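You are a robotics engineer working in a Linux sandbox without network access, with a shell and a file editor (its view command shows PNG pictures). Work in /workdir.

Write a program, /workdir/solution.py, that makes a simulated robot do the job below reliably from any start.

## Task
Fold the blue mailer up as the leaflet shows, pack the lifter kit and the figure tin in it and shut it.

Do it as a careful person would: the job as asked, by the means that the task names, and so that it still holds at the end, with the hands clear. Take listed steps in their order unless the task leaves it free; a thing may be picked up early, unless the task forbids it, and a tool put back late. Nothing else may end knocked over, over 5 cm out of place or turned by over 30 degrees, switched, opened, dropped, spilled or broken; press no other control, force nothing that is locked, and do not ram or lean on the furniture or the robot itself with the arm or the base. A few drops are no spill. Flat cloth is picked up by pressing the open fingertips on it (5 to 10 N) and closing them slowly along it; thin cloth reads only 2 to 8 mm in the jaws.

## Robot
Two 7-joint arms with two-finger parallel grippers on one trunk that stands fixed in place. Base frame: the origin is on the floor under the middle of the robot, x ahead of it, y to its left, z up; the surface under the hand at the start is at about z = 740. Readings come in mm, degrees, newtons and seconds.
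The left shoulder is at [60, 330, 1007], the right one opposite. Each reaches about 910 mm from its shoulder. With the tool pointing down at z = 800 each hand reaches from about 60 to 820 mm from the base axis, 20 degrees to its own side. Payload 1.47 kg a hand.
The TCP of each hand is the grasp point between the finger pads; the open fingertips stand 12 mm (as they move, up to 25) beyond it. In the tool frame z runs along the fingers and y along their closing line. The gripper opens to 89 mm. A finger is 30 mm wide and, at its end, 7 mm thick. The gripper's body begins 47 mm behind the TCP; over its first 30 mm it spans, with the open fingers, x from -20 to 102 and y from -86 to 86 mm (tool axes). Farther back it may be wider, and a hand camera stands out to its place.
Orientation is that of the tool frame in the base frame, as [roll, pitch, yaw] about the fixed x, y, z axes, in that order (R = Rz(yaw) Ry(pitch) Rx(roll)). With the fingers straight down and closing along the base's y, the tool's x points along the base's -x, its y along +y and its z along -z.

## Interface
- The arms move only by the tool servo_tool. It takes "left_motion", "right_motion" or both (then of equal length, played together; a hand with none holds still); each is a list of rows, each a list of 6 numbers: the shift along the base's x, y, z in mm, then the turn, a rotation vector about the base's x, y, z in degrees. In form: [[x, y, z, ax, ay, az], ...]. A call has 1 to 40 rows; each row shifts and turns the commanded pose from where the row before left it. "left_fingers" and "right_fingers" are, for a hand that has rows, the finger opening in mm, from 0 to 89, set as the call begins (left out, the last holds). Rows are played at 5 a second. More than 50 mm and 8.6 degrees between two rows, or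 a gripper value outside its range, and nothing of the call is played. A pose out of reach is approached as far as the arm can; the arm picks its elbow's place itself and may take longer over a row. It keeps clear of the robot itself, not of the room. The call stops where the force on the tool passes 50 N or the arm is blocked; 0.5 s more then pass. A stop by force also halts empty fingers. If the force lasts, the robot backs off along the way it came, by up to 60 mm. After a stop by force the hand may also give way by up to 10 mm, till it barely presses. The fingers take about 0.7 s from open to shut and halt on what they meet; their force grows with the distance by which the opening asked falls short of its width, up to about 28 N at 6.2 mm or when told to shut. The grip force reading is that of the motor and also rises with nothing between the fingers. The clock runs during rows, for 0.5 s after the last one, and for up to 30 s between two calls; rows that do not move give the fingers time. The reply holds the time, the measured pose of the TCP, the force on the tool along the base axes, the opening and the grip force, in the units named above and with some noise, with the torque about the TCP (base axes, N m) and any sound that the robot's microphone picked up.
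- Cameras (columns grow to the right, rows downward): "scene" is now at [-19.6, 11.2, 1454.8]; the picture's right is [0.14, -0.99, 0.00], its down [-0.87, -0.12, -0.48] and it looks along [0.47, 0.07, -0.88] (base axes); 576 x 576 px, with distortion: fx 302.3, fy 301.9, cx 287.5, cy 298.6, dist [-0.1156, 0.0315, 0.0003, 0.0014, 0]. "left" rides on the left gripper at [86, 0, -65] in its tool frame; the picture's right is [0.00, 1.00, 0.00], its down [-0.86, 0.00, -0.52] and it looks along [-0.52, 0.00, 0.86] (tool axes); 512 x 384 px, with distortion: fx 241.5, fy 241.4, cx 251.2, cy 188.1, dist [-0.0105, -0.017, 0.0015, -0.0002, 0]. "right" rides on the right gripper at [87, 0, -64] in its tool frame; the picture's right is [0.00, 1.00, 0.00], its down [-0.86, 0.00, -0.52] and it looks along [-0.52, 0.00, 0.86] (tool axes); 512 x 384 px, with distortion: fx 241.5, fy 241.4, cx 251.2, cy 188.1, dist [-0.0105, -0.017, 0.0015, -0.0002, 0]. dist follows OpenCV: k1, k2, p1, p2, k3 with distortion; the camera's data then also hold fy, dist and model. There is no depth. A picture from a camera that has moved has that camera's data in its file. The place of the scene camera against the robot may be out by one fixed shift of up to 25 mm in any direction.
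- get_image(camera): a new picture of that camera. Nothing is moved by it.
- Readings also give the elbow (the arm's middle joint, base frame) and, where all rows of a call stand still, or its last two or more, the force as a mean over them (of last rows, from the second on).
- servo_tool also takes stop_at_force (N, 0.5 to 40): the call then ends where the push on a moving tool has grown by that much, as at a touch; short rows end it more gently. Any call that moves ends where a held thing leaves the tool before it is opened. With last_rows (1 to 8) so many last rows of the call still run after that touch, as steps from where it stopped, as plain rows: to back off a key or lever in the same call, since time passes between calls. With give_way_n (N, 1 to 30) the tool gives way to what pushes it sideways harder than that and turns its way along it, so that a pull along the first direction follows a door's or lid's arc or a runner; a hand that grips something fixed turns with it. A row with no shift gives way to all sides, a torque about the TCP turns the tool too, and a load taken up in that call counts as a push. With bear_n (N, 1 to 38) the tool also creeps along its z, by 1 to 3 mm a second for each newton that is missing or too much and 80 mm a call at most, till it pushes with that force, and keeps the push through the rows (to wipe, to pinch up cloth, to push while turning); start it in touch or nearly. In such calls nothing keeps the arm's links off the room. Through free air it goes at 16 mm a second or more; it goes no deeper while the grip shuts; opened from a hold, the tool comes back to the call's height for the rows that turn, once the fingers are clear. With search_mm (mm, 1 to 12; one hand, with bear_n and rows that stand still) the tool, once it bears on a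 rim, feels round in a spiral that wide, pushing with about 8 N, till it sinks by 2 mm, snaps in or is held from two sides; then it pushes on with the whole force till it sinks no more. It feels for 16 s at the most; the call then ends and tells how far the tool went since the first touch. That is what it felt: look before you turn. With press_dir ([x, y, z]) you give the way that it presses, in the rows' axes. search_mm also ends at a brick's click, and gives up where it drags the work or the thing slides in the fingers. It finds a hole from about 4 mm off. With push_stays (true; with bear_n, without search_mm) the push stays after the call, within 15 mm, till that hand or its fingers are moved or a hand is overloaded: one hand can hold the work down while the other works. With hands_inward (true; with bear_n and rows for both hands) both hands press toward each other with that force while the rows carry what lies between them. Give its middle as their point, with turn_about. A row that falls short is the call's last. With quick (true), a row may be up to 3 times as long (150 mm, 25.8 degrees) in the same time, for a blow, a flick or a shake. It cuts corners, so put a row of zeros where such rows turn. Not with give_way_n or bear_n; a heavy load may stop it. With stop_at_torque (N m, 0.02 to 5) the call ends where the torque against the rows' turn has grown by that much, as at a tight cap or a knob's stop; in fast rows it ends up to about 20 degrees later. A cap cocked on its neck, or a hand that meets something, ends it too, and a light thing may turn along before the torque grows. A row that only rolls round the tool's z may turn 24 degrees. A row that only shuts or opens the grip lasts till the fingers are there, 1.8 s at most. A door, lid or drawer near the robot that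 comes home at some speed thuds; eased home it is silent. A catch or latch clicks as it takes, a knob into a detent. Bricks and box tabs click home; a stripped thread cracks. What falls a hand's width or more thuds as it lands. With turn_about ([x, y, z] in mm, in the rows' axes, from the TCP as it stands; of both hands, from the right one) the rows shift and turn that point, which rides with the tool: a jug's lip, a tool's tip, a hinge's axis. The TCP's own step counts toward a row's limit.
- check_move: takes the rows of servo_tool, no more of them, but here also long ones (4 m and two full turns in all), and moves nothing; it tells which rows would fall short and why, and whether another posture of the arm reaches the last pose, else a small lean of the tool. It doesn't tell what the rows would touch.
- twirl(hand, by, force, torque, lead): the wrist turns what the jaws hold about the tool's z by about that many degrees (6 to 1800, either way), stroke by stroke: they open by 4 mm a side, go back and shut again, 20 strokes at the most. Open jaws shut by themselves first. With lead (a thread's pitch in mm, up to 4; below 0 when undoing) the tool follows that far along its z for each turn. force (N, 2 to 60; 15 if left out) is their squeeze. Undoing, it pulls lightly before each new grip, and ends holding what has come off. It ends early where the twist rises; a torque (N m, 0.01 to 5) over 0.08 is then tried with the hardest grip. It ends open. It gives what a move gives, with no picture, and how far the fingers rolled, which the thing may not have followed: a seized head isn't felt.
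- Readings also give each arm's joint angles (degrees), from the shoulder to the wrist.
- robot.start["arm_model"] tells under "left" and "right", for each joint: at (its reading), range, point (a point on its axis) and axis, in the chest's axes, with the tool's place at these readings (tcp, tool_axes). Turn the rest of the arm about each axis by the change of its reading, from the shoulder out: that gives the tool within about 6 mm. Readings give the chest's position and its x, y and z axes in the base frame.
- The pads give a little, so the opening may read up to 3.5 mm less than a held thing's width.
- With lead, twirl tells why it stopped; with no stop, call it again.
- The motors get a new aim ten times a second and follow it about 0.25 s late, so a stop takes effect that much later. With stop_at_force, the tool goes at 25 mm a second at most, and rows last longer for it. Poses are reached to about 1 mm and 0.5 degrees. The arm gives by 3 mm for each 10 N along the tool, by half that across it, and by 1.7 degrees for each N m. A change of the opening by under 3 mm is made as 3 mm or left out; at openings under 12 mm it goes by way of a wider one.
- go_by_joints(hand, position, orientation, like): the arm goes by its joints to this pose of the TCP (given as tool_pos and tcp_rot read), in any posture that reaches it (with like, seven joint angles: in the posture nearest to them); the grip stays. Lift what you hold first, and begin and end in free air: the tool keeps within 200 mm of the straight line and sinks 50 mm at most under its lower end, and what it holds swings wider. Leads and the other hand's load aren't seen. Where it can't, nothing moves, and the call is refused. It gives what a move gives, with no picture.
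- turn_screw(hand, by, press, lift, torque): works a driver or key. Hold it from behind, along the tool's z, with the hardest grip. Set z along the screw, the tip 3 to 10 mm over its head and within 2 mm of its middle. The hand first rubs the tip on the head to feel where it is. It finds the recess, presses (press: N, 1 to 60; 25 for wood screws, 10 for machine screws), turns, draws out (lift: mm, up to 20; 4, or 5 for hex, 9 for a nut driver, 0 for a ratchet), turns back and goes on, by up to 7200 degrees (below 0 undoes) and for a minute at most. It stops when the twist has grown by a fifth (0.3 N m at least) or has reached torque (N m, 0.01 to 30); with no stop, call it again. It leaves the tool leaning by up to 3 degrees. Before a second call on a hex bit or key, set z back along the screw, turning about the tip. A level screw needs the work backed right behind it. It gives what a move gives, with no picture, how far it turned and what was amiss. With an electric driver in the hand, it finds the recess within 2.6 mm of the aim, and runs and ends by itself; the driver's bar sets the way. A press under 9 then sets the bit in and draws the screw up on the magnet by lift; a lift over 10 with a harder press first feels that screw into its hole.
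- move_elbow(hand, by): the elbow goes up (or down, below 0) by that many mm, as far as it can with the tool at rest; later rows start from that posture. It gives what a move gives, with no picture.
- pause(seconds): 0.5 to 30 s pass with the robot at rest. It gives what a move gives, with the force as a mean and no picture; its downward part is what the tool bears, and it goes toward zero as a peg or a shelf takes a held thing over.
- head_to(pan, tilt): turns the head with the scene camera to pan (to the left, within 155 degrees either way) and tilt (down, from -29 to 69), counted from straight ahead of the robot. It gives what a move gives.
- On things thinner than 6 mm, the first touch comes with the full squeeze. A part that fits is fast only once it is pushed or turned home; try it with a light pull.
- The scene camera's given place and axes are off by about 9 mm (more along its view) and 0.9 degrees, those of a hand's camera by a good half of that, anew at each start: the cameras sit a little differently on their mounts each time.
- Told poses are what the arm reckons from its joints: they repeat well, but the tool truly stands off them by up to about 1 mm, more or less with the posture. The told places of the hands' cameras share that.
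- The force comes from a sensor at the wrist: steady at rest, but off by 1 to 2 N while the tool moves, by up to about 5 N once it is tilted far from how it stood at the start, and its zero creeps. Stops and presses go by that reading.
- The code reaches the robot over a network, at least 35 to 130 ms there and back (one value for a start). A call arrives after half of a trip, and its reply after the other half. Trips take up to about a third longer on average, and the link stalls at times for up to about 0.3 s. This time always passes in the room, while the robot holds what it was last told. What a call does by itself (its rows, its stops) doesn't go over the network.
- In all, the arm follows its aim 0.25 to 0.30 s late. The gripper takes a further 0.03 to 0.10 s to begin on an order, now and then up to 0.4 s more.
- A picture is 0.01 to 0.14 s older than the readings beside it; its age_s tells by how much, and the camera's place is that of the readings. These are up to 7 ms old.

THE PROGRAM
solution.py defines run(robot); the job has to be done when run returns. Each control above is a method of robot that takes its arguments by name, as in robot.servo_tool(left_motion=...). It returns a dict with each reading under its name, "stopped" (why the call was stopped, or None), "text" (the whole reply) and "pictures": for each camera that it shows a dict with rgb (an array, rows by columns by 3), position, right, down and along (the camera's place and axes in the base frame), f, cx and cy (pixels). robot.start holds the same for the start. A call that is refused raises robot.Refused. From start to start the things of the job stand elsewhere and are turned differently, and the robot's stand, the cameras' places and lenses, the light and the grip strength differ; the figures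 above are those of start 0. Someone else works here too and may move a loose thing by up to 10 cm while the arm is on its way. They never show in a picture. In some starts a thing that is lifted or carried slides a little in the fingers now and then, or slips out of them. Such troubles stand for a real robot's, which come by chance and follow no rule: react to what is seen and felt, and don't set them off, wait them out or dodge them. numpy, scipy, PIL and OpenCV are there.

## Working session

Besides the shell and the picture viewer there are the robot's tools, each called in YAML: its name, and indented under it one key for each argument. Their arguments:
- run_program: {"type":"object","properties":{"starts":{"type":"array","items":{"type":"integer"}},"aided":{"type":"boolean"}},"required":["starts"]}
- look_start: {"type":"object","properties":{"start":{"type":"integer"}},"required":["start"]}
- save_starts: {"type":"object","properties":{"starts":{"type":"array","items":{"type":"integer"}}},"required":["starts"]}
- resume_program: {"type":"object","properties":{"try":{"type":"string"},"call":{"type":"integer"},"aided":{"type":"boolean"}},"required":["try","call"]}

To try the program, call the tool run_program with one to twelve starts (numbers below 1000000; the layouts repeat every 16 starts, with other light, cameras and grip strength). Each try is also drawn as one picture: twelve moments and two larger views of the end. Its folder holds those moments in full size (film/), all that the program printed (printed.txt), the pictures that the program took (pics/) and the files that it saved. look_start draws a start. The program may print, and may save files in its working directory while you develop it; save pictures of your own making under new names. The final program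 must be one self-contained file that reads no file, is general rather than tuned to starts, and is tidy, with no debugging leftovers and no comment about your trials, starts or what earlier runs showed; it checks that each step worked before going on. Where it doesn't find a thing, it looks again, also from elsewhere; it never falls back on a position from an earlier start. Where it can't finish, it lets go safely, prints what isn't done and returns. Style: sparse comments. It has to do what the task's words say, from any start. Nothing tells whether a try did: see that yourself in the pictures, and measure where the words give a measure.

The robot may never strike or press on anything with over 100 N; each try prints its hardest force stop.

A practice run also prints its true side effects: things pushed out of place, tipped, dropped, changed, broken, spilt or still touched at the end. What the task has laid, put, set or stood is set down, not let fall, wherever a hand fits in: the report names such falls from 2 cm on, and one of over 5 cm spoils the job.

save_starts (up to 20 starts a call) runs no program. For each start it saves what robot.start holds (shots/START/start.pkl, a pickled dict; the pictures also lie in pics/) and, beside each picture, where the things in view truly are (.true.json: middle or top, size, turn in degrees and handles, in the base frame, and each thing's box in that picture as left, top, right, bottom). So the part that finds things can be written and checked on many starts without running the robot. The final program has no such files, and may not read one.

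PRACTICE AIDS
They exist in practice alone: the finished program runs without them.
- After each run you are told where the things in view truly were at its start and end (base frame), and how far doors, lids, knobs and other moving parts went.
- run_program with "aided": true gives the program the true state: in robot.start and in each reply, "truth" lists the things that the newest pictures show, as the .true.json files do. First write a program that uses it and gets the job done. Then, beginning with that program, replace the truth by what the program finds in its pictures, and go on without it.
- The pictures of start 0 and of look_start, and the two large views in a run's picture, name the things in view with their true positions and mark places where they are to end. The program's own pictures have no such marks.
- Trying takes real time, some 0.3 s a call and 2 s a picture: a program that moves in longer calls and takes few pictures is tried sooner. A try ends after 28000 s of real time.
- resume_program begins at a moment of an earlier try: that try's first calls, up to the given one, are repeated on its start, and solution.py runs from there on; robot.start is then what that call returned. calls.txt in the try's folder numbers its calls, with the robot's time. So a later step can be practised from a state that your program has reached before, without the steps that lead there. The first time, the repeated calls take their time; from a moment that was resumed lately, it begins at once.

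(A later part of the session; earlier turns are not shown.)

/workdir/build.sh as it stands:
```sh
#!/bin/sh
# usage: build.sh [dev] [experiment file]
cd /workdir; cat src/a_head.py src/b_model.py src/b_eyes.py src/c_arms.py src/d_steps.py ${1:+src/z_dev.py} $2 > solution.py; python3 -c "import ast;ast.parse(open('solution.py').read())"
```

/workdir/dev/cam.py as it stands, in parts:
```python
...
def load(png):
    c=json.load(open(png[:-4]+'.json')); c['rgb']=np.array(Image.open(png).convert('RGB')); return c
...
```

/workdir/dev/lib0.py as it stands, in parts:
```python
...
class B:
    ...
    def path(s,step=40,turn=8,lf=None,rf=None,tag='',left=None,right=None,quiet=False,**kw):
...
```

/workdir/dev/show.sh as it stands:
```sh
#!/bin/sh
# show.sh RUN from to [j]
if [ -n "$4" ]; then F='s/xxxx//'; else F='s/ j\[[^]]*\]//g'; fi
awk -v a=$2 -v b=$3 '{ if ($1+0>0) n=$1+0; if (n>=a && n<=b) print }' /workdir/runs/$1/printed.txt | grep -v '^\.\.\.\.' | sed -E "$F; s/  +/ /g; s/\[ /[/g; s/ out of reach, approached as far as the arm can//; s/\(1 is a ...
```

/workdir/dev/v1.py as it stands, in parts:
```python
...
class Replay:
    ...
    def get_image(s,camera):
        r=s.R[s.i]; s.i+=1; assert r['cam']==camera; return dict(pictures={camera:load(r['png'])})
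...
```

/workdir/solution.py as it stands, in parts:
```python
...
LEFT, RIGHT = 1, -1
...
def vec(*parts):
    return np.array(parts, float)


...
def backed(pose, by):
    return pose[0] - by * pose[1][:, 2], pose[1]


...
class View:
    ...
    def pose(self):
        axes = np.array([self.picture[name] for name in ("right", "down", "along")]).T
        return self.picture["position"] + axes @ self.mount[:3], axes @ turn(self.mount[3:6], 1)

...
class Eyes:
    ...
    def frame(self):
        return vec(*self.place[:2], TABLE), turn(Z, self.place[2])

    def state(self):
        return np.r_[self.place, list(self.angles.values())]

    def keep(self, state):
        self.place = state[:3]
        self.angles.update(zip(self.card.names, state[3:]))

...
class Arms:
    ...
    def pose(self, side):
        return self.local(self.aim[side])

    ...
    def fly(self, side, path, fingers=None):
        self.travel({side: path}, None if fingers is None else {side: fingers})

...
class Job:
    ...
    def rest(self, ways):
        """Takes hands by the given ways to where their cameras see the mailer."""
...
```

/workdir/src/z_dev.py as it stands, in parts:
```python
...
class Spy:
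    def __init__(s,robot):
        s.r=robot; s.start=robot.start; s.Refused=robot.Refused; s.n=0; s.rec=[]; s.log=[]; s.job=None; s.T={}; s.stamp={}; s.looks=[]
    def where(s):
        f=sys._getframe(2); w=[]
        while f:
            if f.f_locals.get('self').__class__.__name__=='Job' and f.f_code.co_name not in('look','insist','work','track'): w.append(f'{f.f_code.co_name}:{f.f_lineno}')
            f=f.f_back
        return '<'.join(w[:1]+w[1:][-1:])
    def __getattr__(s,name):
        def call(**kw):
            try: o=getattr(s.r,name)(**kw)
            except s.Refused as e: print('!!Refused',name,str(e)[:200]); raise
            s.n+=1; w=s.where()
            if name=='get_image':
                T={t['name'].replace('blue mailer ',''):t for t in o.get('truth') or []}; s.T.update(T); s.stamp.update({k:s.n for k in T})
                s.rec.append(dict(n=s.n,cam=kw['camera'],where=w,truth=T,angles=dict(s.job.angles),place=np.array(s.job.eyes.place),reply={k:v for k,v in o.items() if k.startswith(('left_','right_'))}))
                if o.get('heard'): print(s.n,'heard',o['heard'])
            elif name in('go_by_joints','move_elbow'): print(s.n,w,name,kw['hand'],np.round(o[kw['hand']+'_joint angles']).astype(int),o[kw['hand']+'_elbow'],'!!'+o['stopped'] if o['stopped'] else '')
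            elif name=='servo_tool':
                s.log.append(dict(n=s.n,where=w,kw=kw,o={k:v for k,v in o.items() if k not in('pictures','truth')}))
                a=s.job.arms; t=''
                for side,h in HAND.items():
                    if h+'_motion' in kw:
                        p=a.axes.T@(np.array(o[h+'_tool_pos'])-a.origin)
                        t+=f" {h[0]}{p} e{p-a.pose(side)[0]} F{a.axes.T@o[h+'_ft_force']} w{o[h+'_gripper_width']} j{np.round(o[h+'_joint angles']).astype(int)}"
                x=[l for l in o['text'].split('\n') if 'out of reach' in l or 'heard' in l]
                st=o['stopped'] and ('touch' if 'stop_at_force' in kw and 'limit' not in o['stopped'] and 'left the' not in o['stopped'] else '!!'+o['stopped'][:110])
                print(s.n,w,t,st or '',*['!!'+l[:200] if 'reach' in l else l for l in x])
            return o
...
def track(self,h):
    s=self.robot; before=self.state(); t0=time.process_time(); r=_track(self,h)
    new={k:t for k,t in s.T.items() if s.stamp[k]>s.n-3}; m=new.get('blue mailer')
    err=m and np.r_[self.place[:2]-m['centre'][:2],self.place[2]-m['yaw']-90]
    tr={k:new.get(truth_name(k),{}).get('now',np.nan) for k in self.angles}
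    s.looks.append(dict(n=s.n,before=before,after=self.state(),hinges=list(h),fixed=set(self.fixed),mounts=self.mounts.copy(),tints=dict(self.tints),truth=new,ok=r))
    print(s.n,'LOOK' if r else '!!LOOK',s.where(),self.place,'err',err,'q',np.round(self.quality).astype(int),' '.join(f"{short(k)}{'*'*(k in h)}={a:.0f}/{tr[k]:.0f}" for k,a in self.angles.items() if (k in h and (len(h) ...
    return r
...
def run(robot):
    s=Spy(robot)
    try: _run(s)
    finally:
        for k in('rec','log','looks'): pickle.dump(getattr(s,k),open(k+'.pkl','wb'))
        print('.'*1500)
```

View /workdir/runs/055_start209/film.png

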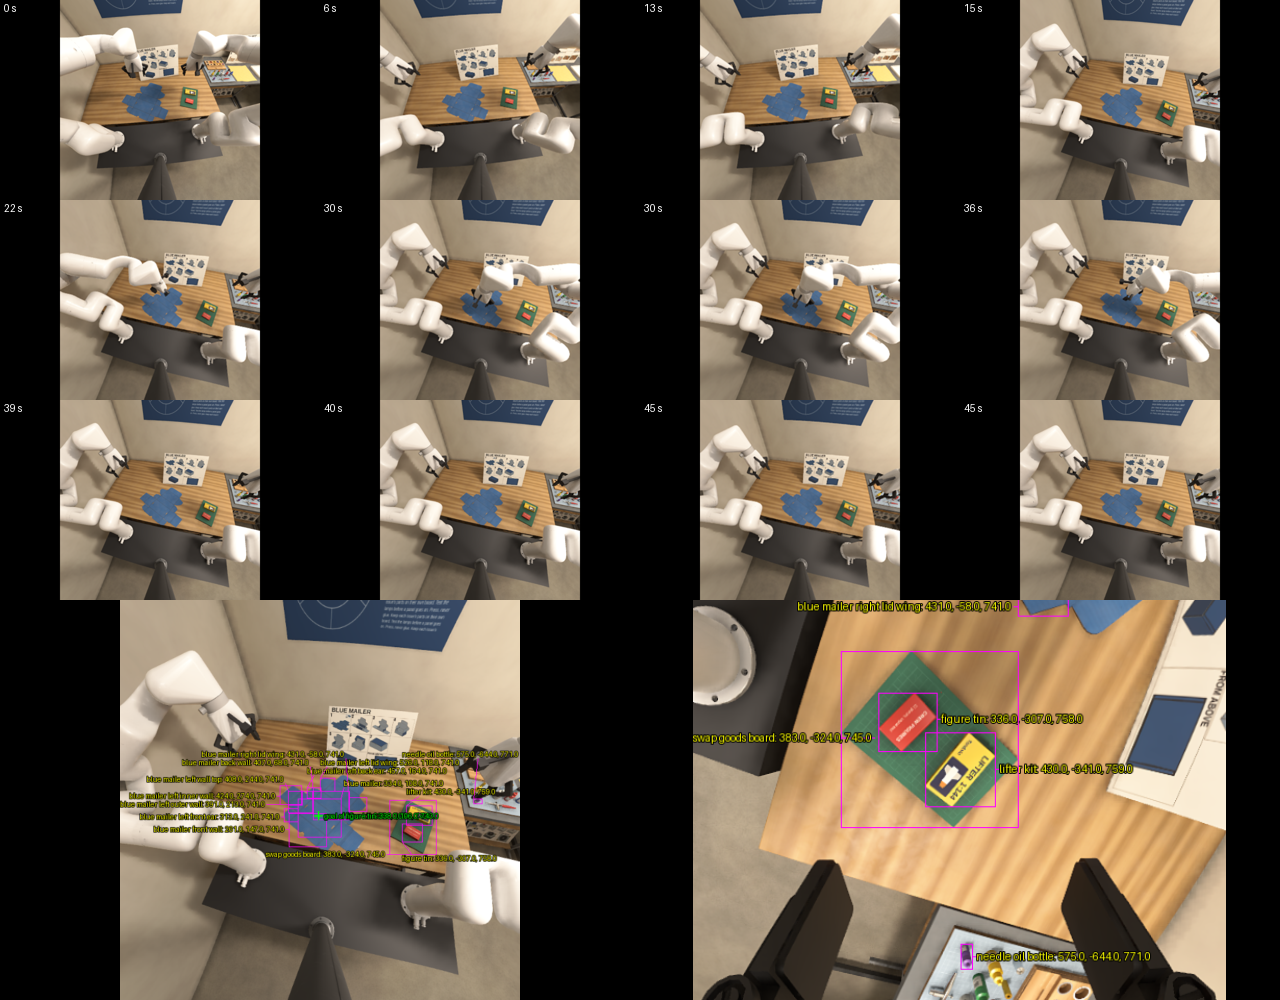

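```bash
cd /workdir; dev/show.sh 055_start210 22 104 | cut -c1-200; echo; dev/show.sh 055_start213 22 80 | cut -c1-200
```

```text
22 SPOT lifter kit scene (([397.8, -104.7, 748.9]), 3) miss 0.96 err (([0.8, 2.3, -0.6]), (4.7))
22 SPOT figure tin scene (([391.1, -205.9, 749.6]), 175) miss 0.28 err (([2.1, 1.1, 0.1]), (3.7))
25 LOOK take_stock:759<survey:782 [336.5 179.4 -15.9] err [1.5 -1.6 0.1] q [355 6] lid*=-4/-0 earRb*=-6/nan 4s
26 rest:716<survey:782 l[-46.7 194.6 260.5] e[-0.1 -0. 0.5] F[-0.2 0.8 -1.6] w88.9 r[62.3 -189.1 260.1] e[-0.7 1. 0.1] F[0.6 0.5 0.2] w88.9 
27 rest:717<survey:782 l[-46.4 194.4 260.6] e[0.3 -0.2 0.6] F[-0.3 0.8 -1.5] w88.9 r[63.1 -190.8 260.2] e[0.1 -0.8 0.2] F[0.3 0.4 0.2] w88.9 
28 rest:723<survey:782 move_elbow left [-130 75 108 137 -12 82 -83] [-79.0, 577.0, 1097.9] 
31 LOOK take_stock:764<survey:782 [335.8 179.9 -15.9] err [0.8 -1.1 0.1] q [679 11] 0s
32 raise_front_wall:837<fold_front_wall:858 l[85.4 30.4 99.5] e[0.4 0.4 -0.5] F[0.2 1. -0.7] w0.0 r[-79.6 -29.2 119.1] e[0.4 0.8 -0.9] F[-0.2 -0.1 0. ] w88.9 
35 LOOK confirm:706<fold_front_wall:858 [335.9 180.3 -15.8] err [0.9 -0.7 0.2] q [289 22] 0s
36 pin:727<fold_front_wall:858 l[98.5 -5.2 29.4] e[0.2 -0.3 0.4] F[0.2 0.9 -0.6] w0.0 
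37 pin:728<fold_front_wall:858 l[98.5 -5.3 26.9] e[0. -0.1 13.5] F[0.1 1. 0.4] w0.0 touch
38 pin:729<fold_front_wall:858 l[98.4 -5.2 24.8] e[-0.1 0.1 -2.1] F[-3.3 2.7 12.3] w0.0 
41 LOOK confirm:706<fold_front_wall:858 [336.2 181.7 -15.9] err [1.2 0.7 0.1] q [262 34] back*=-1/-0 6s
42 lift_front_edge:810<fold_front_wall:858 r[-78.8 -30.3 20.4] e[0.4 -0.3 -0. ] F[0.2 -0.3 0.2] w84.7 
43 lift_front_edge:812<fold_front_wall:858 r[-78.6 -30. 14.2] e[0.1 0.3 0.8] F[-0.3 0.1 0.6] w84.7 
44 lift_front_edge:813<fold_front_wall:858 r[-78.8 -29.9 14. ] e[-0. 0.4 1.6] F[-0. 0.1 1.8] w85.0 
45 lift_front_edge:815<fold_front_wall:858 r[-73.3 -30. 13.2] e[-1.6 0.3 0.8] F[-3.2 -0.7 2. ] w85.8 
46 lift_front_edge:819<fold_front_wall:858 r[-73.1 -30.1 13.2] e[-2.9 0.3 0.8] F[-4. -0.3 1.1] w85.8 
47 lift_front_edge:826<fold_front_wall:858 r[-68.5 -30.6 46. ] e[-3.3 -0.6 -1. ] F[-5.3 -0.8 -0.2] w86.1 
48 lift_front_edge:829<fold_front_wall:858 r[69.7 -26.2 163.9] e[0.5 0.3 0.9] F[-1.5 0.5 0.3] w85.0 
49 lift_front_edge:830<fold_front_wall:858 r[51.4 -28.9 168.3] e[0.9 0.7 -0. ] F[-0.9 0.8 0. ] w50.4 
50 lift_front_edge:831<fold_front_wall:858 r[22.7 -32.5 164.5] e[-0.6 4.2 3.1] F[-1.4 8.4 0. ] w3.1 
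52 raise_front_wall:849<fold_front_wall:858 r[-21.5 -33.4 137.8] e[-0.2 3.3 4.1] F[-1.2 3.9 4.4] w3.1 
53 rest:716<fold_front_wall:858 l[-46.6 194.6 252.8] e[-0.4 -0.1 -7.2] F[-0. 0.8 -1.5] w0.0 
54 rest:717<fold_front_wall:858 l[-46.6 194.4 260.3] e[-0.3 -0.3 0.3] F[-0.5 0.7 -2.2] w88.9 
55 rest:723<fold_front_wall:858 move_elbow left [-130 74 108 137 -11 82 -85] [-80.1, 574.0, 1105.2] 
56 raise_front_wall:852<fold_front_wall:858 r[-50.5 -36.3 63.3] e[1. 0.3 2.4] F[0.7 0.9 2.4] w3.1 
59 LOOK fold_front_wall:863 [337.2 173.1 -15.3] err [1.2 -0.9 0.7] q [416 18] back*=34/34 0s
PLACE True [337.2 173.1 -15.3] -> [390. 200. 0.]
60 slide_to:793<fold_front_wall:864 r[-3.8 -1.1 63.3] e[-1.9 0.8 2.4] F[-1.9 -0.8 5.4] w2.8 
63 LOOK confirm:706<fold_front_wall:864 [386.2 200.4 0. ] err [1.2 -0.6 0. ] q [406 50] back*=30/31 6s
64 fold_front_wall:866 r[-1.2 -35.6 37. ] e[0.4 1.1 7.1] F[-0.9 -3. 14.8] w3.5 
66 fold_front_wall:869 r[-53.5 -36.5 62.9] e[1.1 0.1 2.1] F[0.5 1.5 3.7] w2.8 
67 let_go:741<fold_front_wall:870 r[-53.1 -36.1 62.9] e[1.5 0.5 2.1] F[0.2 0.2 0.1] w39.9 
68 rest:716<fold_front_wall:870 r[-20.2 -199.7 260.3] e[-0.1 0.2 0.3] F[0.2 0.4 0.1] w39.9 
69 rest:717<fold_front_wall:870 r[-19.4 -199.9 260.2] e[0.7 0. 0.2] F[0.3 0.4 0.4] w88.9 
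70 rest:723<fold_front_wall:870 move_elbow right [-68 72 103 148 -52 28 -22] [209.0, -567.0, 1106.9] 
73 !!LOOK fold_front_wall:872 [386.2 200.4 0. ] err [16.2 17.4 -1. ] q [487 260] front*=86/79 back*=30/nan earLf=0/-9 earRf=0/-9 tilt=31 6s
Trouble: the mailer is not to be seen
74 let_go:741<retreat:755 l[-41.3 181.4 260. ] e[0.1 -0. 0. ] F[-0.1 0.9 -1.6] w88.9 
75 rest:716<retreat:755 l[-20.1 200. 259.9] e[-0.1 -0.1 -0.1] F[0.2 0.5 -1.6] w88.9 
76 rest:717<retreat:755 l[-20.1 200.5 259.9] e[-0.1 0.4 -0.1] F[0.1 0.7 -1.5] w88.9 
79 LOOK take_stock:759 [370.1 182.3 1. ] err [0.1 -0.7 -0. ] q [557 201] front*=113/79 back*=-6/nan lid*=7/nan earLf*=-1/-9 outL*=-7/0 innL*=5/0 earRf*=-1/-9 outR*=-5/0 innR*=7/-0 tilt=31 12s
80 rest:716<take_stock:763 l[-16.6 199.8 259.4] e[-0. -0.5 -0.6] F[-0.1 0.9 -1.8] w88.9 r[-23.6 -200.1 259.6] e[-0.1 -0.5 -0.4] F[0.5 0.4 0.1] w88.9 
81 rest:717<take_stock:763 l[-16.6 200.4 260.5] e[-0. 0.1 0.5] F[0.2 0.8 -1.5] w88.9 r[-23. -199.8 260.8] e[0.4 -0.1 0.8] F[0.6 0.6 -0.1] w88.9 
84 !!LOOK take_stock:764 [370.1 182.3 1. ] err [0.1 -0.7 -0. ] q [514 269] front=113/79 earLf=-1/-9 outL=-7/0 innL=5/0 earRf=-1/-9 outR=-5/0 innR=7/-0 tilt=31 5s
Trouble: the mailer is not to be seen
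87 !!LOOK take_stock:759 [370.1 182.3 1. ] err [0.1 -0.7 -0. ] q [533 283] front*=113/79 back*=-6/nan lid*=7/nan earLf*=-1/-9 outL*=-7/0 innL*=5/0 earRf*=-1/-9 outR*=-5/0 innR*=7/-0 tilt=31 13s
88 park:710<take_stock:760 l[33.9 207.8 320.4] e[0.5 0.7 0.4] F[0.3 0.2 -1.2] w88.9 r[20.6 -572.6 319.8] e[0.5 0.2 -0.2] F[0.3 0.2 0.1] w88.9 
91 !!LOOK take_stock:761 [370.1 182.3 1. ] err [0.1 -0.7 -0. ] q [292 148] front*=113/79 back*=-6/32 lid*=7/-0 earLf*=-1/-9 outL*=-7/0 innL*=5/0 earRf*=-1/-9 outR*=-5/nan innR*=7/nan tilt=31 12s
Trouble: the mailer is not to be seen
92 let_go:741<retreat:755 r[20.3 -572.5 319.6] e[-0.3 0.1 -0.2] F[0. 0.2 0. ] w88.9 
93 rest:716<retreat:755 r[-23.6 -199. 258.9] e[-0.2 0.6 -1.1] F[0.5 0.5 0.2] w88.9 
94 rest:717<retreat:755 r[-24. -200. 259.4] e[-0.5 -0.4 -0.6] F[0.3 0.5 0.4] w88.9 
95 let_go:741<retreat:755 l[33.6 207.8 320.5] e[-0.3 0. 0.1] F[0.4 0.1 -0.3] w88.9 
96 rest:716<retreat:755 l[-17.1 199.9 260.7] e[-0.5 -0.4 0.7] F[0.3 0.8 -1.5] w88.9 
97 rest:717<retreat:755 l[-16.9 200.1 259.5] e[-0.3 -0.2 -0.5] F[0.2 0.7 -1.6] w88.9 
100 !!LOOK take_stock:759 [370.1 182.3 1. ] err [0.1 -0.7 -0. ] q [532 291] front*=113/79 back*=-6/nan lid*=7/nan earLf*=-1/-9 outL*=-7/0 innL*=5/0 earRf*=-1/-9 outR*=-5/0 innR*=7/-0 tilt=31 12s
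101 park:710<take_stock:760 l[33.8 207.6 319.3] e[0.4 0.5 -0.7] F[0.5 0.1 -0.3] w88.9 r[19.5 -573.3 320.7] e[-0.6 -0.6 0.7] F[0.1 0.3 0.2] w88.9 
104 !!LOOK take_stock:761 [370.1 182.3 1. ] err [0.1 -0.7 -0. ] q [293 149] front*=113/79 back*=-6/32 lid*=7/-0 earLf*=-1/-9 outL*=-7/0 innL*=5/0 earRf*=-1/-9 outR*=-5/nan innR*=7/nan tilt=31 12s
Trouble: the mailer is not to be seen

22 SPOT lifter kit scene (([550.9, -246.3, 750.1]), 46) miss 0.43 err (([-1.1, -1.3, 0.6]), (-1.3))
22 SPOT figure tin scene (([481.6, -175. , 749.9]), 39) miss 0.23 err (([-0.4, -2. , 0.4]), (-0.9))
25 LOOK take_stock:759<survey:782 [505.5 206. -19.4] err [-2.5 -1. -0.4] q [451 8] 4s
26 rest:716<survey:782 l[-137.1 163.8 260. ] e[0.7 0.3 -0. ] F[0.8 -1. -0.9] w89.0 r[-4.6 -212.2 259.5] e[0.1 1.5 -0.5] F[1.3 -0.6 -0.7] w89.0 
27 rest:717<survey:782 l[-136.8 163.4 260. ] e[0.9 -0.1 -0. ] F[0.7 -1. -1.1] w89.0 r[-3.6 -215.3 260.2] e[1.1 -1.6 0.2] F[1.4 -0.6 -0.7] w89.0 
28 rest:723<survey:782 move_elbow left [-112 73 101 121 -15 82 -83] [5.0, 606.0, 1102.8] 
31 LOOK take_stock:764<survey:782 [506.4 205.6 -19.3] err [-1.6 -1.4 -0.3] q [728 20] 0s
32 raise_front_wall:837<fold_front_wall:858 l[85.8 30.1 100.1] e[0.8 0.1 0.1] F[0.9 -0.7 -0.4] w0.0 r[-81.5 -30.8 119.4] e[-1.5 -0.8 -0.6] F[-0.1 0.1 0.2] w89.0 
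35 LOOK confirm:706<fold_front_wall:858 [507.8 206.7 -19.4] err [-0.2 -0.3 -0.4] q [391 18] 0s
36 pin:727<fold_front_wall:858 l[98.3 -5.4 29. ] e[0. -0.5 -0. ] F[1.1 -0.6 -0.6] w0.0 
37 pin:728<fold_front_wall:858 l[98.4 -5.2 27. ] e[0. 0.2 14. ] F[0.8 -0.2 0. ] w0.0 touch
38 pin:729<fold_front_wall:858 l[98.8 -5.1 25.2] e[0.4 0. -1.8] F[-3.1 0.3 8.3] w0.0 
41 LOOK confirm:706<fold_front_wall:858 [508. 206.7 -19.5] err [-1. -0.3 -0.5] q [338 18] back*=0/-0 1s
42 lift_front_edge:810<fold_front_wall:858 r[-79.3 -30. 20.2] e[-0.2 -0. -0.2] F[-0. 0.1 0.1] w84.8 
43 lift_front_edge:812<fold_front_wall:858 r[-79.3 -30.5 15.7] e[0.1 -0.5 2.5] F[-0.2 0.2 0.3] w84.8 touch
44 lift_front_edge:813<fold_front_wall:858 r[-78.8 -29.8 15.6] e[0.5 0.7 0.9] F[0.4 -0.2 1.7] w85.1 
45 lift_front_edge:815<fold_front_wall:858 r[-72.4 -30.8 15.4] e[-0.1 -0.2 0.7] F[-1.4 -0.6 2.5] w85.8 
46 lift_front_edge:819<fold_front_wall:858 r[-71. -30.7 15.3] e[-0.3 -0.2 0.6] F[-1.4 -0.2 2.5] w85.8 
47 lift_front_edge:819<fold_front_wall:858 r[-70.3 -30.6 15.1] e[-1.1 -0. 0.4] F[-2.5 -0.4 2.1] w85.8 
48 lift_front_edge:819<fold_front_wall:858 r[-70.1 -30.6 15. ] e[-2.4 -0. 0.3] F[-3.1 -0.5 2.3] w85.8 
49 lift_front_edge:826<fold_front_wall:858 r[-65.6 -30.4 48. ] e[-2.8 -0.4 -1.3] F[-4. -0.7 -0.5] w85.8 
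50 lift_front_edge:829<fold_front_wall:858 r[69.1 -27. 163. ] e[-0.1 -0.5 -0. ] F[0.5 -0.1 -0.1] w84.8 
51 lift_front_edge:830<fold_front_wall:858 r[49.9 -30.8 168.2] e[-0.5 -1.2 -0.1] F[0.2 -0.2 -0.2] w49.9 
52 lift_front_edge:831<fold_front_wall:858 r[22.8 -36.8 161.8] e[-0.5 -0.1 0.4] F[0.3 -0.1 -0.2] w0.0 
53 raise_front_wall:844<fold_front_wall:858 r[-89.2 -31.1 170.3] e[0.8 -1.1 0.3] F[0.2 -0. -0.1] w85.1 
56 LOOK confirm:706<fold_front_wall:858 [513.9 208.2 -20.5] err [-1.1 1.2 -0.5] q [253 55] floor*=20/nan front=16/24 back=-1/16 outL=-6/0 tilt=16 5s
57 lift_front_edge:810<fold_front_wall:858 r[-70. -33.3 69.1] e[-1.5 0.7 0.4] F[0.2 -0.2 -0.2] w85.1 
58 lift_front_edge:815<fold_front_wall:858 r[-62.5 -33. 69. ] e[0.5 0.3 -0.1] F[0. -0.1 0. ] w85.1 
59 lift_front_edge:819<fold_front_wall:858 r[-61.2 -33.1 68.5] e[0.3 0.2 -0.6] F[0.1 -0.2 0. ] w85.1 
60 lift_front_edge:819<fold_front_wall:858 r[-59.6 -33.1 68.8] e[0.4 0.2 -0.3] F[-0.1 -0.1 0. ] w85.1 
61 lift_front_edge:819<fold_front_wall:858 r[-58. -33.1 68.9] e[0.5 0.2 -0.2] F[-0.1 -0. 0. ] w85.1 
62 lift_front_edge:819<fold_front_wall:858 r[-57.5 -32.8 68.8] e[-0.6 0.5 -0.3] F[-0.3 -0.1 0. ] w85.1 
63 lift_front_edge:819<fold_front_wall:858 r[-55.6 -32.8 68.9] e[-0.2 0.5 -0.2] F[0.1 -0.1 0.1] w85.1 
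64 lift_front_edge:826<fold_front_wall:858 r[-37.9 -33.4 100.5] e[-0.1 0.6 0.2] F[-0.4 -0.3 -0.2] w85.1 
65 raise_front_wall:844<fold_front_wall:858 r[-88.7 -29.8 169.2] e[1.3 0.2 -0.8] F[0. 0. 0.] w85.1 
68 LOOK confirm:706<fold_front_wall:858 [513.3 207.4 -20.5] err [-2.7 0.4 -0.5] q [272 36] floor*=22/nan back=-1/19 outL=-6/0 tilt=20 5s
69 lift_front_edge:810<fold_front_wall:858 r[-68.6 -37.4 73.8] e[-1.7 0.6 1. ] F[-0.1 -0.1 0.1] w85.1 
70 lift_front_edge:815<fold_front_wall:858 r[-61. -38. 73.4] e[0.6 -0.6 -0.4] F[0.1 -0.1 0.1] w85.1 
71 lift_front_edge:819<fold_front_wall:858 r[-60.8 -37.5 73.6] e[-0.7 -0.1 -0.2] F[-0.1 0.1 0. ] w85.1 
72 lift_front_edge:819<fold_front_wall:858 r[-58.4 -37.4 73.5] e[0.3 -0. -0.3] F[-0.1 -0.1 0.2] w85.1 
73 lift_front_edge:819<fold_front_wall:858 r[-56.3 -37.4 73.7] e[0.8 -0. -0.1] F[-0.1 0.1 0.1] w85.1 
74 lift_front_edge:819<fold_front_wall:858 r[-55.7 -37.7 73.7] e[-0.1 -0.3 -0.1] F[-0.1 -0.1 0.1] w85.1 
75 lift_front_edge:819<fold_front_wall:858 r[-53.9 -36.9 73.8] e[0.3 0.5 0. ] F[-0.1 -0.1 0.1] w85.1 
76 lift_front_edge:826<fold_front_wall:858 r[-35.4 -37.8 105. ] e[0.4 0.2 0.4] F[-0.3 -0.1 -0.2] w85.1 
77 raise_front_wall:844<fold_front_wall:858 r[-90.1 -30.3 169. ] e[-0.1 -0.3 -1. ] F[-0.2 -0.1 -0.1] w85.1 
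80 LOOK confirm:706<fold_front_wall:858 [513.2 207.5 -20.4] err [-2.8 0.5 -0.4] q [270 30] floor*=21/nan back=-1/19 outL=-6/0 tilt=20 5s
Trouble: the front edge does not come up
```

```bash
cd /workdir; sed -n '/def pry_front_edge/,/def slide_to/p' src_v1/d_steps.py; for r in 049_start13 050_start0 050_start2 050_start5; do echo $r; dev/show.sh $r 33 60 | cut -c1-170; done
```

```text
    def pry_front_edge(self, table):
        """Lifts the front edge by pushing on it with the side of a fingertip."""
        arms, rotation = self.arms, turn(V, 3) @ pointing(V)
        edge = -DEPTH - WALL
        start = tip((edge - 11, -30, table + 4), rotation)
        arms.fly(RIGHT, [shifted(start, 0, 0, 8), start])
        if not arms.touch(RIGHT, 6.5, 1.5):
            arms.nudge(RIGHT, 0, 0, start[0][2] - 3.3 - arms.position(RIGHT)[2])
        slack = arms.force(RIGHT)[0]
        arms.nudge(RIGHT, 8, 0, 0, step=2)
        for _ in range(6):
            if slack - arms.force(RIGHT)[0] > 4:
                break
            arms.nudge(RIGHT, 2, 0, 0, step=1)
        foot, reach = arms.pose(RIGHT), 2 * DEPTH + WALL
        arms.move(RIGHT, [shifted(foot, reach * (1 - cos(a)) + 1.2 * np.sqrt(a), 0, reach * sin(a))
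                          for a in np.r_[0.3, 0.7, 1.2, 2:36]], step=8)
        arms.fly(RIGHT, [shifted(arms.pose(RIGHT), -12, 0, 0), shifted(arms.pose(RIGHT), -25, 0, 0)])

    def fold_front_wall(self):
        arms, reach = self.arms, 2 * DEPTH + WALL
        leaning = pointing(U, 40, 15)
        arms.travel({LEFT: [(vec(60, 110, 170), pointing(-V)), (vec(85, 30, 100), leaning)],
                     RIGHT: [(vec(-150, -90, 170), pointing(V)), (vec(-130, -30, 100), pointing(V))]},
                    {LEFT: 0, RIGHT: 0})
        self.look()
        self.pin(LEFT, vec(92, -20, 0), leaning, 10)
        above = tip((-100, -30, 9), turn(V, 3) @ pointing(V))
        arms.fly(RIGHT, [shifted(above, 0, 0, 20), above])
        arms.touch(RIGHT, 12)
        table = arms.position(RIGHT)[2] - above[0][2] + 9 - 2 * SKIN
        arms.nudge(RIGHT, 0, 0, 8)
        self.pry_front_edge(table)
        arms.bear(LEFT, 20)
        self.eyes.rise = 10
        self.look("rise")

        def under(angle):
            rotation = turn(V, np.interp(angle, [50, 80], [-20, -10])) @ pointing(V, np.interp(angle, [25, 70], [0, -lean]))
            point = DEPTH - (reach - 3) * cos(angle), -30, SKIN + reach * sin(angle)
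            return tip(point, rotation, 60, -1, beyond=np.interp(angle, [7, 40, 80], [15, 11, 24]))

        def holding(floor):
            pose = front_grip(np.interp(floor, [45, 80], [90, 80]), lean)
            return shifted(pose, 2 * DEPTH * (1 - cos(floor)), 0, 2 * DEPTH * sin(floor))

        for lean in range(0, 36, 4):
            if arms.stretch(RIGHT, holding(80)) < REACH:
                break
        arms.move(RIGHT, [shifted(under(7), -15, 0, 50), shifted(under(7), -15, 0, 0), under(7)], 60)
        arms.move(RIGHT, [under(a) for a in sweep(7, 80, 3)])
        arms.move(RIGHT, [holding(80)] * 4, 0, step=8)
        if not 1.5 < arms.opening(RIGHT) < 5.5:
            raise Failed("the front wall is not in the jaws")
        arms.wait(2)
        arms.move(RIGHT, [holding(a) for a in sweep(80, 45, 4)])
        self.rest({LEFT: [shifted(arms.pose(LEFT), 0, 20, 40), (vec(70, 200, 160), leaning),
                          (vec(70, 230, 240), pointing(U - V, 40))]})
        arms.move(RIGHT, [holding(a) for a in sweep(45, 0, 5)])
        self.eyes.rise = 0
        self.angles.update(front=90, back=33)
        self.look("back")
        self.slide_to(*self.eyes.clear_place())
        arms.move(RIGHT, [front_grip(a, lean, np.interp(a, [138, 147], [0, 4]))
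                          for a in np.r_[sweep(90, 138, 4), sweep(138, 147, 2)]])
        arms.wait(4)
        arms.move(RIGHT, [front_grip(a, lean) for a in sweep(147, 87, 6)])
        self.let_go(RIGHT, 40)
        self.angles.update(front=86, back=30)
        self.look("front", "back")

    def slide_to(self, x, y, yaw):
049_start13
33 pry_front_edge:312<fold_front_wall:339 r[-124.6 -29.9 27.9] e[-0.1 0.1 0. ] F[0.1 0.3 -0.1] w0.0 
34 pry_front_edge:313<fold_front_wall:339 r[-124.3 -30.2 24.2] e[0.2 -0.3 2.8] F[0.2 0.3 0. ] w0.0 touch
35 pry_front_edge:316<fold_front_wall:339 r[-118.2 -29.4 24. ] e[-1.8 0.8 -0.2] F[-3.5 0.3 1.1] w0.0 
36 pry_front_edge:320<fold_front_wall:339 r[-117.3 -29.3 24. ] e[-3. 0.9 -0.2] F[-5.3 -0.3 1.8] w0.0 
37 pry_front_edge:322<fold_front_wall:339 r[-81.7 -27.8 121.3] e[-4.6 2.3 1.8] F[-9.4 -2.1 4.6] w0.0 
38 pry_front_edge:324<fold_front_wall:339 r[-102. -29.9 119.2] e[0.2 0.3 -0.3] F[-0.1 0.3 -0.3] w0.0 
39 fold_front_wall:340<work:589 l[102.4 -4.8 23.7] e[3.7 0.2 -1.2] F[-0.7 2. 16.1] w0.0 
42 LOOK fold_front_wall [526.7 219.9 15. ] err [-0.3 -0.1 0. ] | | true bwal=6 tilt=6
43 fold_front_wall:353<work:589 r[-87.8 -29.8 35.9] e[-3.5 0.2 -1.7] F[-5.9 -1.7 0.4] w61.2 
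44 fold_front_wall:354<work:589 r[49.8 -29.8 167.6] e[-3.4 0.2 0.2] F[-1.2 0.5 -0.4] w60.5 !!right hand: row 25 (row 25: the arm is stretched; short by 3.0 mm and 0.0 deg
45 fold_front_wall:355<work:589 r[23.1 -30.7 161.6] e[-0.2 -0.7 0.2] F[-1.3 -0.8 -0.3] w3.1 
47 fold_front_wall:359<work:589 r[-20.4 -30.7 135.2] e[1. -0.7 1.5] F[0.2 -3.8 2.5] w2.7 
48 fold_front_wall:360<work:589 l[-24.3 199.9 248.1] e[-4.3 -0.1 -11.9] F[-0.2 -0.8 0.1] w0.0 
49 fold_front_wall:362<work:589 r[-50.8 -30.2 61. ] e[0.7 -0.2 0.1] F[0.6 0.6 1.1] w2.7 
52 LOOK fold_front_wall [528. 221. 15.] err [0. 0. 0.] | bwal=34 | true bwal=34 
53 slide_to:384<fold_front_wall:366 r[-168.6 -31.8 61.2] e[0.1 -0.3 0.3] F[-0.1 0.3 1.2] w2.7 
56 LOOK slide_to [429. 170. -8.] err [0. 0. 0.] | bwal=32 | true bwal=32 tilt=1
57 fold_front_wall:367<work:589 r[-3.7 -31.8 37.7] e[-2. -1.8 7.8] F[1.1 2.7 5.7] w3.1 
59 fold_front_wall:370<work:589 r[-58.9 -32.9 64.9] e[-4.3 -2.9 4.1] F[0.2 0.1 -0.2] w2.7 
60 let_go:282<fold_front_wall:371 r[-58.1 -32.3 64.9] e[-3.5 -2.3 4.1] F[-0.2 0.3 -0.2] w40.2 
050_start0
33 pin:291<fold_front_wall:351 l[97.7 -4.9 25.6] e[-0.3 -0.2 -1.1] F[-1.9 0.7 6.5] w0.0 
34 fold_front_wall:353<work:610 r[-99.2 -30.6 33.2] e[-0.5 -0.6 -0.1] F[0.2 0.1 -0.1] w0.0 
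35 fold_front_wall:354<work:610 r[-99.2 -31. 27.2] e[0. -0.4 6. ] F[-0.1 -0.4 0.7] w0.0 touch
36 fold_front_wall:356<work:610 r[-99.7 -31. 35. ] e[-0.6 -0. -0.2] F[-0.2 -0.2 -0.2] w0.0 
37 pry_front_edge:330<fold_front_wall:357 r[-124.8 -29.6 28.9] e[-0.4 0.4 0.7] F[0.1 -0.3 -0.1] w0.0 
38 pry_front_edge:331<fold_front_wall:357 r[-124.6 -29.6 24.5] e[0.2 -0. 2.1] F[-0. -0.1 0.3] w0.0 touch
39 pry_front_edge:334<fold_front_wall:357 r[-118.3 -30.1 24.7] e[-1.7 -0.5 0.2] F[-3.7 -0.6 1.5] w0.0 
40 pry_front_edge:338<fold_front_wall:357 r[-117.4 -29.9 24.3] e[-2.8 -0.3 -0.2] F[-5.5 -0.9 2.4] w0.0 
41 pry_front_edge:340<fold_front_wall:357 r[-81.4 -29.3 120.2] e[-4. 0.2 0.4] F[-10.7 -2.4 5.2] w0.0 
42 pry_front_edge:342<fold_front_wall:357 r[-102.9 -29.9 120.1] e[-0.4 -0.3 0.3] F[0.1 -0. -0.4] w0.0 
43 fold_front_wall:358<work:610 l[102.6 -5.3 24.4] e[4.9 -0.4 -1.2] F[0.1 1.9 17.9] w0.0 
46 LOOK fold_front_wall [333.7 155.9 26. ] err [-0.3 -0.1 0. ] | | true bwal=6 tilt=6
47 fold_front_wall:374<work:610 r[-87.3 -29.9 36.4] e[-3. 0.1 -1.2] F[-6.2 -0.4 0.7] w61.1 
48 fold_front_wall:375<work:610 r[53.2 -29.8 166.9] e[-0.1 0.2 -0.5] F[-1.4 -0.3 0.1] w60.5 
49 fold_front_wall:376<work:610 r[23.6 -29.6 162. ] e[0.3 0.4 0.6] F[-1.3 -0.1 2.7] w3.2 
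51 fold_front_wall:380<work:610 r[-21.4 -29.9 135.3] e[-0.1 0.1 1.6] F[-1.8 -1.4 4.4] w3.2 
52 rest:278<fold_front_wall:381 l[-25.1 200. 250.5] e[-5.1 -0. -9.5] F[0.4 -0.4 0.1] w0.0 
53 rest:279<fold_front_wall:381 l[-19.4 199.9 260.6] e[0.6 -0.1 0.6] F[0.5 -0.6 -0.2] w88.8 
54 rest:282<fold_front_wall:381 l[-20.4 200.5 349.7] e[-0.4 0.5 -0.3] F[0.5 -0.4 -0.5] w88.8 
55 rest:283<fold_front_wall:381 time_s: 104.5
left_tool_pos: [227.2, 326.7, 1089.0]
left_tcp_rot: [179.6, -54.8, -63.4]
left_ft_force: [0.4, -0.3, -0.3]
left_moment: [0.01, -0.01, 0.02]
left_gripper_width: 88.8
left_grip_force: 0.1
 [-70.2, -56.5, -2.6, 150.5, 40.8, 122.7, -123.3]
56 rest:284<fold_front_wall:381 l[-19.7 200.1 260.6] e[0.3 0.1 0.6] F[0.3 -0.6 -0.2] w88.8 
57 fold_front_wall:383<work:610 r[-50.3 -29.6 61.4] e[1.2 0.4 0.5] F[-0.4 -0.5 2.6] w2.9 
60 LOOK fold_front_wall [335. 157. 26.] err [0. 0. 0.] | bwal=35 | true bwal=35 
050_start2
33 fold_front_wall:356<work:610 r[-98.9 -29.9 35.4] e[0.2 0.6 -0.2] F[0.4 0.1 -0.1] w0.0 
34 pry_front_edge:330<fold_front_wall:357 r[-124. -29.9 28.4] e[0.5 0.1 -0.2] F[0.5 -0.1 0.3] w0.0 
35 pry_front_edge:331<fold_front_wall:357 r[-124.4 -29.7 22.4] e[-0.5 0.2 0.5] F[0.3 -0. 0. ] w0.0 
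36 pry_front_edge:332<fold_front_wall:357 r[-123.7 -29.5 24.8] e[0.3 0.4 -0. ] F[0.3 0.1 0. ] w0.0 
37 pry_front_edge:334<fold_front_wall:357 r[-118.1 -29.9 25. ] e[-2.2 0. 0.2] F[-2.7 -0.6 0.3] w0.0 
38 pry_front_edge:338<fold_front_wall:357 r[-117.1 -30. 24.9] e[-3.1 -0.1 0.1] F[-3.6 -0.3 0.6] w0.0 
39 pry_front_edge:338<fold_front_wall:357 r[-115.8 -30.4 25. ] e[-3.9 -0.5 0.2] F[-5.4 -0.6 0.9] w0.0 
40 pry_front_edge:340<fold_front_wall:357 r[-81.6 -29.7 122. ] e[-6.8 0.2 1.9] F[-8.2 -2.6 4.3] w0.0 
41 pry_front_edge:342<fold_front_wall:357 r[-98.5 -30.3 119.9] e[1.3 -0.4 -0.2] F[0.5 0. 0.1] w0.0 
42 fold_front_wall:358<work:610 l[101.1 -3.2 24.5] e[3.7 0.3 -1.5] F[1.4 0.8 16.3] w0.0 
45 LOOK fold_front_wall [338.7 179.1 -16. ] err [-0.3 0.1 0. ] | | true bwal=6 tilt=6
46 fold_front_wall:374<work:610 r[-101.1 -29.3 86.8] e[-16.8 0.7 49.2] F[0.2 0.3 0.1] w60.0 !!right hand: row 4 (row 4: the arm would meet the other arm; short by 21.0 mm
47 fold_front_wall:375<work:610 r[-96.5 -30.4 76.6] e[-149.7 -0.4 -90.8] F[0.7 0.2 0. ] w60.0 !!right hand: row 1 (row 1: the arm would meet the other arm; short by 11.0 
48 fold_front_wall:376<work:610 r[23.8 -28.9 162.3] e[0.5 1.1 0.9] F[0.6 -0. -0.2] w0.0 
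Not done: the front wall is not in the jaws
050_start5
33 fold_front_wall:356<work:610 r[-99.1 -30.4 35.3] e[0.4 -0.4 -0.3] F[0. -0.1 0.1] w0.0 
34 pry_front_edge:330<fold_front_wall:357 r[-125.1 -29.9 28.1] e[-0.6 0.1 -0.5] F[0.3 -0.1 0.2] w0.0 
35 pry_front_edge:331<fold_front_wall:357 r[-124.2 -30.6 24.5] e[0.9 -0.7 2.9] F[0.3 -0.2 0.3] w0.0 touch
36 pry_front_edge:334<fold_front_wall:357 r[-116.8 -29.9 26.8] e[-0.6 0.7 2.3] F[-2.4 -1.3 4.7] w0.0 
37 pry_front_edge:338<fold_front_wall:357 r[-114.5 -29.2 27.1] e[-0.3 1.4 2.6] F[-2.2 -1.2 4.6] w0.0 
38 pry_front_edge:338<fold_front_wall:357 r[-112.7 -29.3 27.6] e[-0.5 1.3 3.1] F[-2.4 0. 4.3] w0.0 
39 pry_front_edge:338<fold_front_wall:357 r[-111.6 -29.2 27.2] e[-1.4 1.4 2.7] F[-2.8 -1.1 5. ] w0.0 
40 pry_front_edge:338<fold_front_wall:357 r[-109.5 -29.1 27.8] e[-1.3 1.5 3.3] F[-2.2 0.1 4.8] w0.0 
41 pry_front_edge:338<fold_front_wall:357 r[-107.4 -29. 27.6] e[-1.2 1.6 3.1] F[-2.3 0.8 4.2] w0.0 
42 pry_front_edge:338<fold_front_wall:357 r[-106.4 -29.2 27.5] e[-2.2 1.4 3. ] F[-3. 0.2 4.5] w0.0 
43 pry_front_edge:340<fold_front_wall:357 r[-67.4 -30.5 120. ] e[-0.4 0.1 0.2] F[0.2 -0.2 0.2] w0.0 
44 pry_front_edge:342<fold_front_wall:357 r[-92.4 -30.5 120.3] e[-0.3 0.1 0.5] F[0.1 -0.2 0.1] w0.0 
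45 fold_front_wall:358<work:610 l[99. -4.6 24.7] e[1. -0.1 -1.2] F[-6.2 1.5 16.3] w0.0 
48 LOOK fold_front_wall [509. 206. -19.] err [0. 0. 0.] | | true 
49 fold_front_wall:374<work:610 r[-85.3 -29.8 37.4] e[-0.9 0.2 -0.2] F[-0.4 0.4 0.4] w60.2 
50 fold_front_wall:375<work:610 r[52.3 -30.4 166.9] e[-1. -0.4 -0.5] F[-0.5 -0.2 0.2] w60.2 
51 fold_front_wall:376<work:610 r[23.4 -29.8 160.9] e[0.1 0.2 -0.5] F[-0.4 0.1 0.2] w0.0 
Not done: the front wall is not in the jaws
```

```bash
cd /workdir; python3 - <<'EOF'
from PIL import Image
import glob
def g(r,n): 
    P=[p for p in sorted(glob.glob(f'runs/{r}/pics/*.png'))]
    return P
for r in ('055_start213','055_start210'): print([p.split('/')[-1] for p in g(r,0)][:40]); print(sorted(glob.glob(f'runs/{r}/film/*')))
EOF
head -60 runs/055_start213/calls.txt | tail -25
```

```text
['000_left.png', '000_right.png', '000_scene.png', '009_scene.png', '011_left.png', '014_left.png', '016_left.png', '020_right.png', '022_right.png', '025_right.png', '027_scene.png', '028_left.png', '029_right.png', '030_scene.png', '035_left.png', '036_right.png', '037_scene.png', '039_left.png', '040_right.png', '041_scene.png', '045_left.png', '046_right.png', '047_scene.png', '064_left.png', '065_right.png', '066_scene.png', '079_left.png', '080_right.png', '081_scene.png', '093_left.png', '094_right.png', '095_scene.png']
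['runs/055_start213/film/00_0s.png', 'runs/055_start213/film/01_13s.png', 'runs/055_start213/film/02_29s.png', 'runs/055_start213/film/03_40s.png', 'runs/055_start213/film/04_48s.png', 'runs/055_start213/film/05_60s.png', 'runs/055_start213/film/06_71s.png', 'runs/055_start213/film/07_84s.png', 'runs/055_start213/film/08_96s.png', 'runs/055_start213/film/09_102s.png', 'runs/055_start213/film/10_119s.png', 'runs/055_start213/film/11_134s.png']
['000_left.png', '000_right.png', '000_scene.png', '009_scene.png', '011_left.png', '014_left.png', '016_left.png', '020_right.png', '022_right.png', '025_right.png', '027_scene.png', '028_left.png', '029_right.png', '030_scene.png', '035_left.png', '036_right.png', '037_scene.png', '039_left.png', '040_right.png', '041_scene.png', '045_left.png', '046_right.png', '047_scene.png', '068_left.png', '069_right.png', '070_scene.png', '072_left.png', '073_right.png', '074_scene.png', '085_left.png', '086_right.png', '087_scene.png', '092_left.png', '093_right.png', '094_scene.png', '098_left.png', '099_right.png', '100_scene.png', '101_left.png', '102_right.png']
['runs/055_start210/film/00_0s.png', 'runs/055_start210/film/01_15s.png', 'runs/055_start210/film/02_39s.png', 'runs/055_start210/film/03_49s.png', 'runs/055_start210/film/04_73s.png', 'runs/055_start210/film/05_93s.png', 'runs/055_start210/film/06_119s.png', 'runs/055_start210/film/07_134s.png', 'runs/055_start210/film/08_155s.png', 'runs/055_start210/film/09_184s.png', 'runs/055_start210/film/10_210s.png', 'runs/055_start210/film/11_235s.png']
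36 57.2 s servo_tool
37 58.6 s servo_tool
38 59.4 s servo_tool
39 59.4 s get_image
40 59.5 s get_image
41 59.5 s get_image
42 61.4 s servo_tool
43 63.1 s servo_tool
44 64.0 s servo_tool
45 65.4 s servo_tool
46 66.2 s servo_tool
47 66.9 s servo_tool
48 67.7 s servo_tool
49 71.1 s servo_tool
50 78.3 s servo_tool
51 79.5 s servo_tool
52 81.4 s servo_tool
53 83.6 s servo_tool
54 83.6 s get_image
55 83.7 s get_image
56 83.7 s get_image
57 90.8 s servo_tool
58 92.2 s servo_tool
59 92.9 s servo_tool
60 93.7 s servo_tool
```

```bash
cd /workdir; cat > dev/mkexp.py <<'EOF'
"""mkexp.py RUN CALL expfile: builds solution.py that restores the Job's state at that call and runs work() from expfile."""
import sys,pickle,base64,zlib,os,numpy as np
run,n,f=sys.argv[1],int(sys.argv[2]),sys.argv[3]; d=f'/workdir/runs/{run}/'
if os.path.exists(d+'snap.pkl'):
    S=pickle.load(open(d+'snap.pkl','rb')); st=dict(S[n]); st['maps']=S['maps']
else:
    L=[l for l in pickle.load(open(d+'looks.pkl','rb')) if l['n']<=n][-1]
    st=dict(state=L['after'],mounts=L['mounts'],tints=L['tints'],fixed=L['fixed'],goods={},holder=None,aim=None,maps=None)
blob=base64.b64encode(zlib.compress(pickle.dumps(st))).decode()
open('/tmp/exp.py','w').write(f'''
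import base64,zlib
def restore(self):
    st=pickle.loads(zlib.decompress(base64.b64decode("{blob}"))); e=self.eyes
    e.keep(st['state']); e.mounts[:]=st['mounts']; e.tints=st['tints']; e.fixed=st['fixed']; e.goods=st['goods']; self.holder=st['holder']
    if st['maps']: e.inland,e.room=(np.float32(m) for m in st['maps'])
    if st['aim']: self.arms.aim=st['aim']
    self.arms.origin,self.arms.axes=e.frame(); self.robot.n={n}
def peek(self,cam='scene'):
    self.robot.get_image(camera=cam); T=self.robot.rec[-1]['truth']; m=T.get('blue mailer',{{}})
    print('   TRUE',m.get('centre'),m.get('yaw'),'tilt',m.get('tilt'),{{k:t['now'] for k,t in T.items() if abs(t.get('now',0))>2}})
'''+open(f).read()+'''
def _work(self):
    restore(self)
    try: work(self)
    except Failed as e: print('FAILED',e)
Job.work=_work
''')
os.system('/workdir/build.sh dev /tmp/exp.py')
EOF
python3 - <<'EOF'
p='/workdir/src/z_dev.py'; s=open(p).read()
s=s.replace("s.looks=[]\n","s.looks=[]; s.snap={'maps':None}\n")
s=s.replace("            s.n+=1; w=s.where()\n","""            s.n+=1; w=s.where(); j=s.job; e=j.eyes
            s.snap[s.n]=dict(state=e.state(),mounts=e.mounts.copy(),tints=dict(e.tints),fixed=set(e.fixed),goods=dict(e.goods),holder=j.holder,aim=None if o.get('stopped') or 'bear_n' in kw else dict(j.arms.aim))
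            if e.room is not None: s.snap['maps']=s.snap['maps'] or [np.int16(np.clip(m,-100,100)) for m in(e.inland,e.room)]
""")
s=s.replace("    s.looks.append(","    s.snap[s.n]['state']=self.state()\n    s.looks.append(")
s=s.replace("('rec','log','looks')","('rec','log','looks','snap')").replace("print('.'*1500)","print('.'*1480)")
open(p,'w').write(s)
EOF
cat > dev/x3.py <<'EOF'
def work(self):
    arms=self.arms; peek(self)
    away=backed(arms.pose(RIGHT),70); here=arms.pose(RIGHT)
    for k in (10,20,35,70):
        arms.fly(RIGHT,[backed(here,k)]); peek(self)
    arms.fly(RIGHT,[(vec(away[0][0],-170,270),away[1])]); peek(self)
    self.rest({RIGHT:[]}); peek(self)
EOF
python3 dev/mkexp.py 055_start210 67 dev/x3.py; python3 dev/mont.py 2>&1 | tail -3; cat dev/mont.py
```

```text
usage: mont.py [-h] [-o O] [-c C] [-s S] [-r R] [--crop CROP CROP CROP CROP]
               files [files ...]
mont.py: error: the following arguments are required: files
import sys
from PIL import Image, ImageDraw
import os
def mont(files,out,cols=2,scale=1.0,rot=0,crop=None):
    ims=[]
    for f in files:
        im=Image.open(f).convert('RGB')
        if crop: im=im.crop(crop)
        if rot: im=im.rotate(rot,expand=True)
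        im=im.resize((int(im.width*scale),int(im.height*scale)),Image.LANCZOS)
        ImageDraw.Draw(im).text((3,3),os.path.basename(f),fill=(255,255,0))
        ims.append(im)
    W=max(i.width for i in ims);H=max(i.height for i in ims)
    rows=(len(ims)+cols-1)//cols
    M=Image.new('RGB',(W*cols,H*rows))
    for i,im in enumerate(ims): M.paste(im,((i%cols)*W,(i//cols)*H))
    M.save(out)
if __name__=='__main__':
    import argparse
    a=argparse.ArgumentParser(); a.add_argument('files',nargs='+'); a.add_argument('-o',default='/tmp/m.png'); a.add_argument('-c',type=int,default=2); a.add_argument('-s',type=float,default=1); a.add_argument('-r',type=float,default=0); a.add_argument('--crop',type=int,nargs=4)
    x=a.parse_args(); mont(x.files,x.o,x.c,x.s,x.r,x.crop)
```

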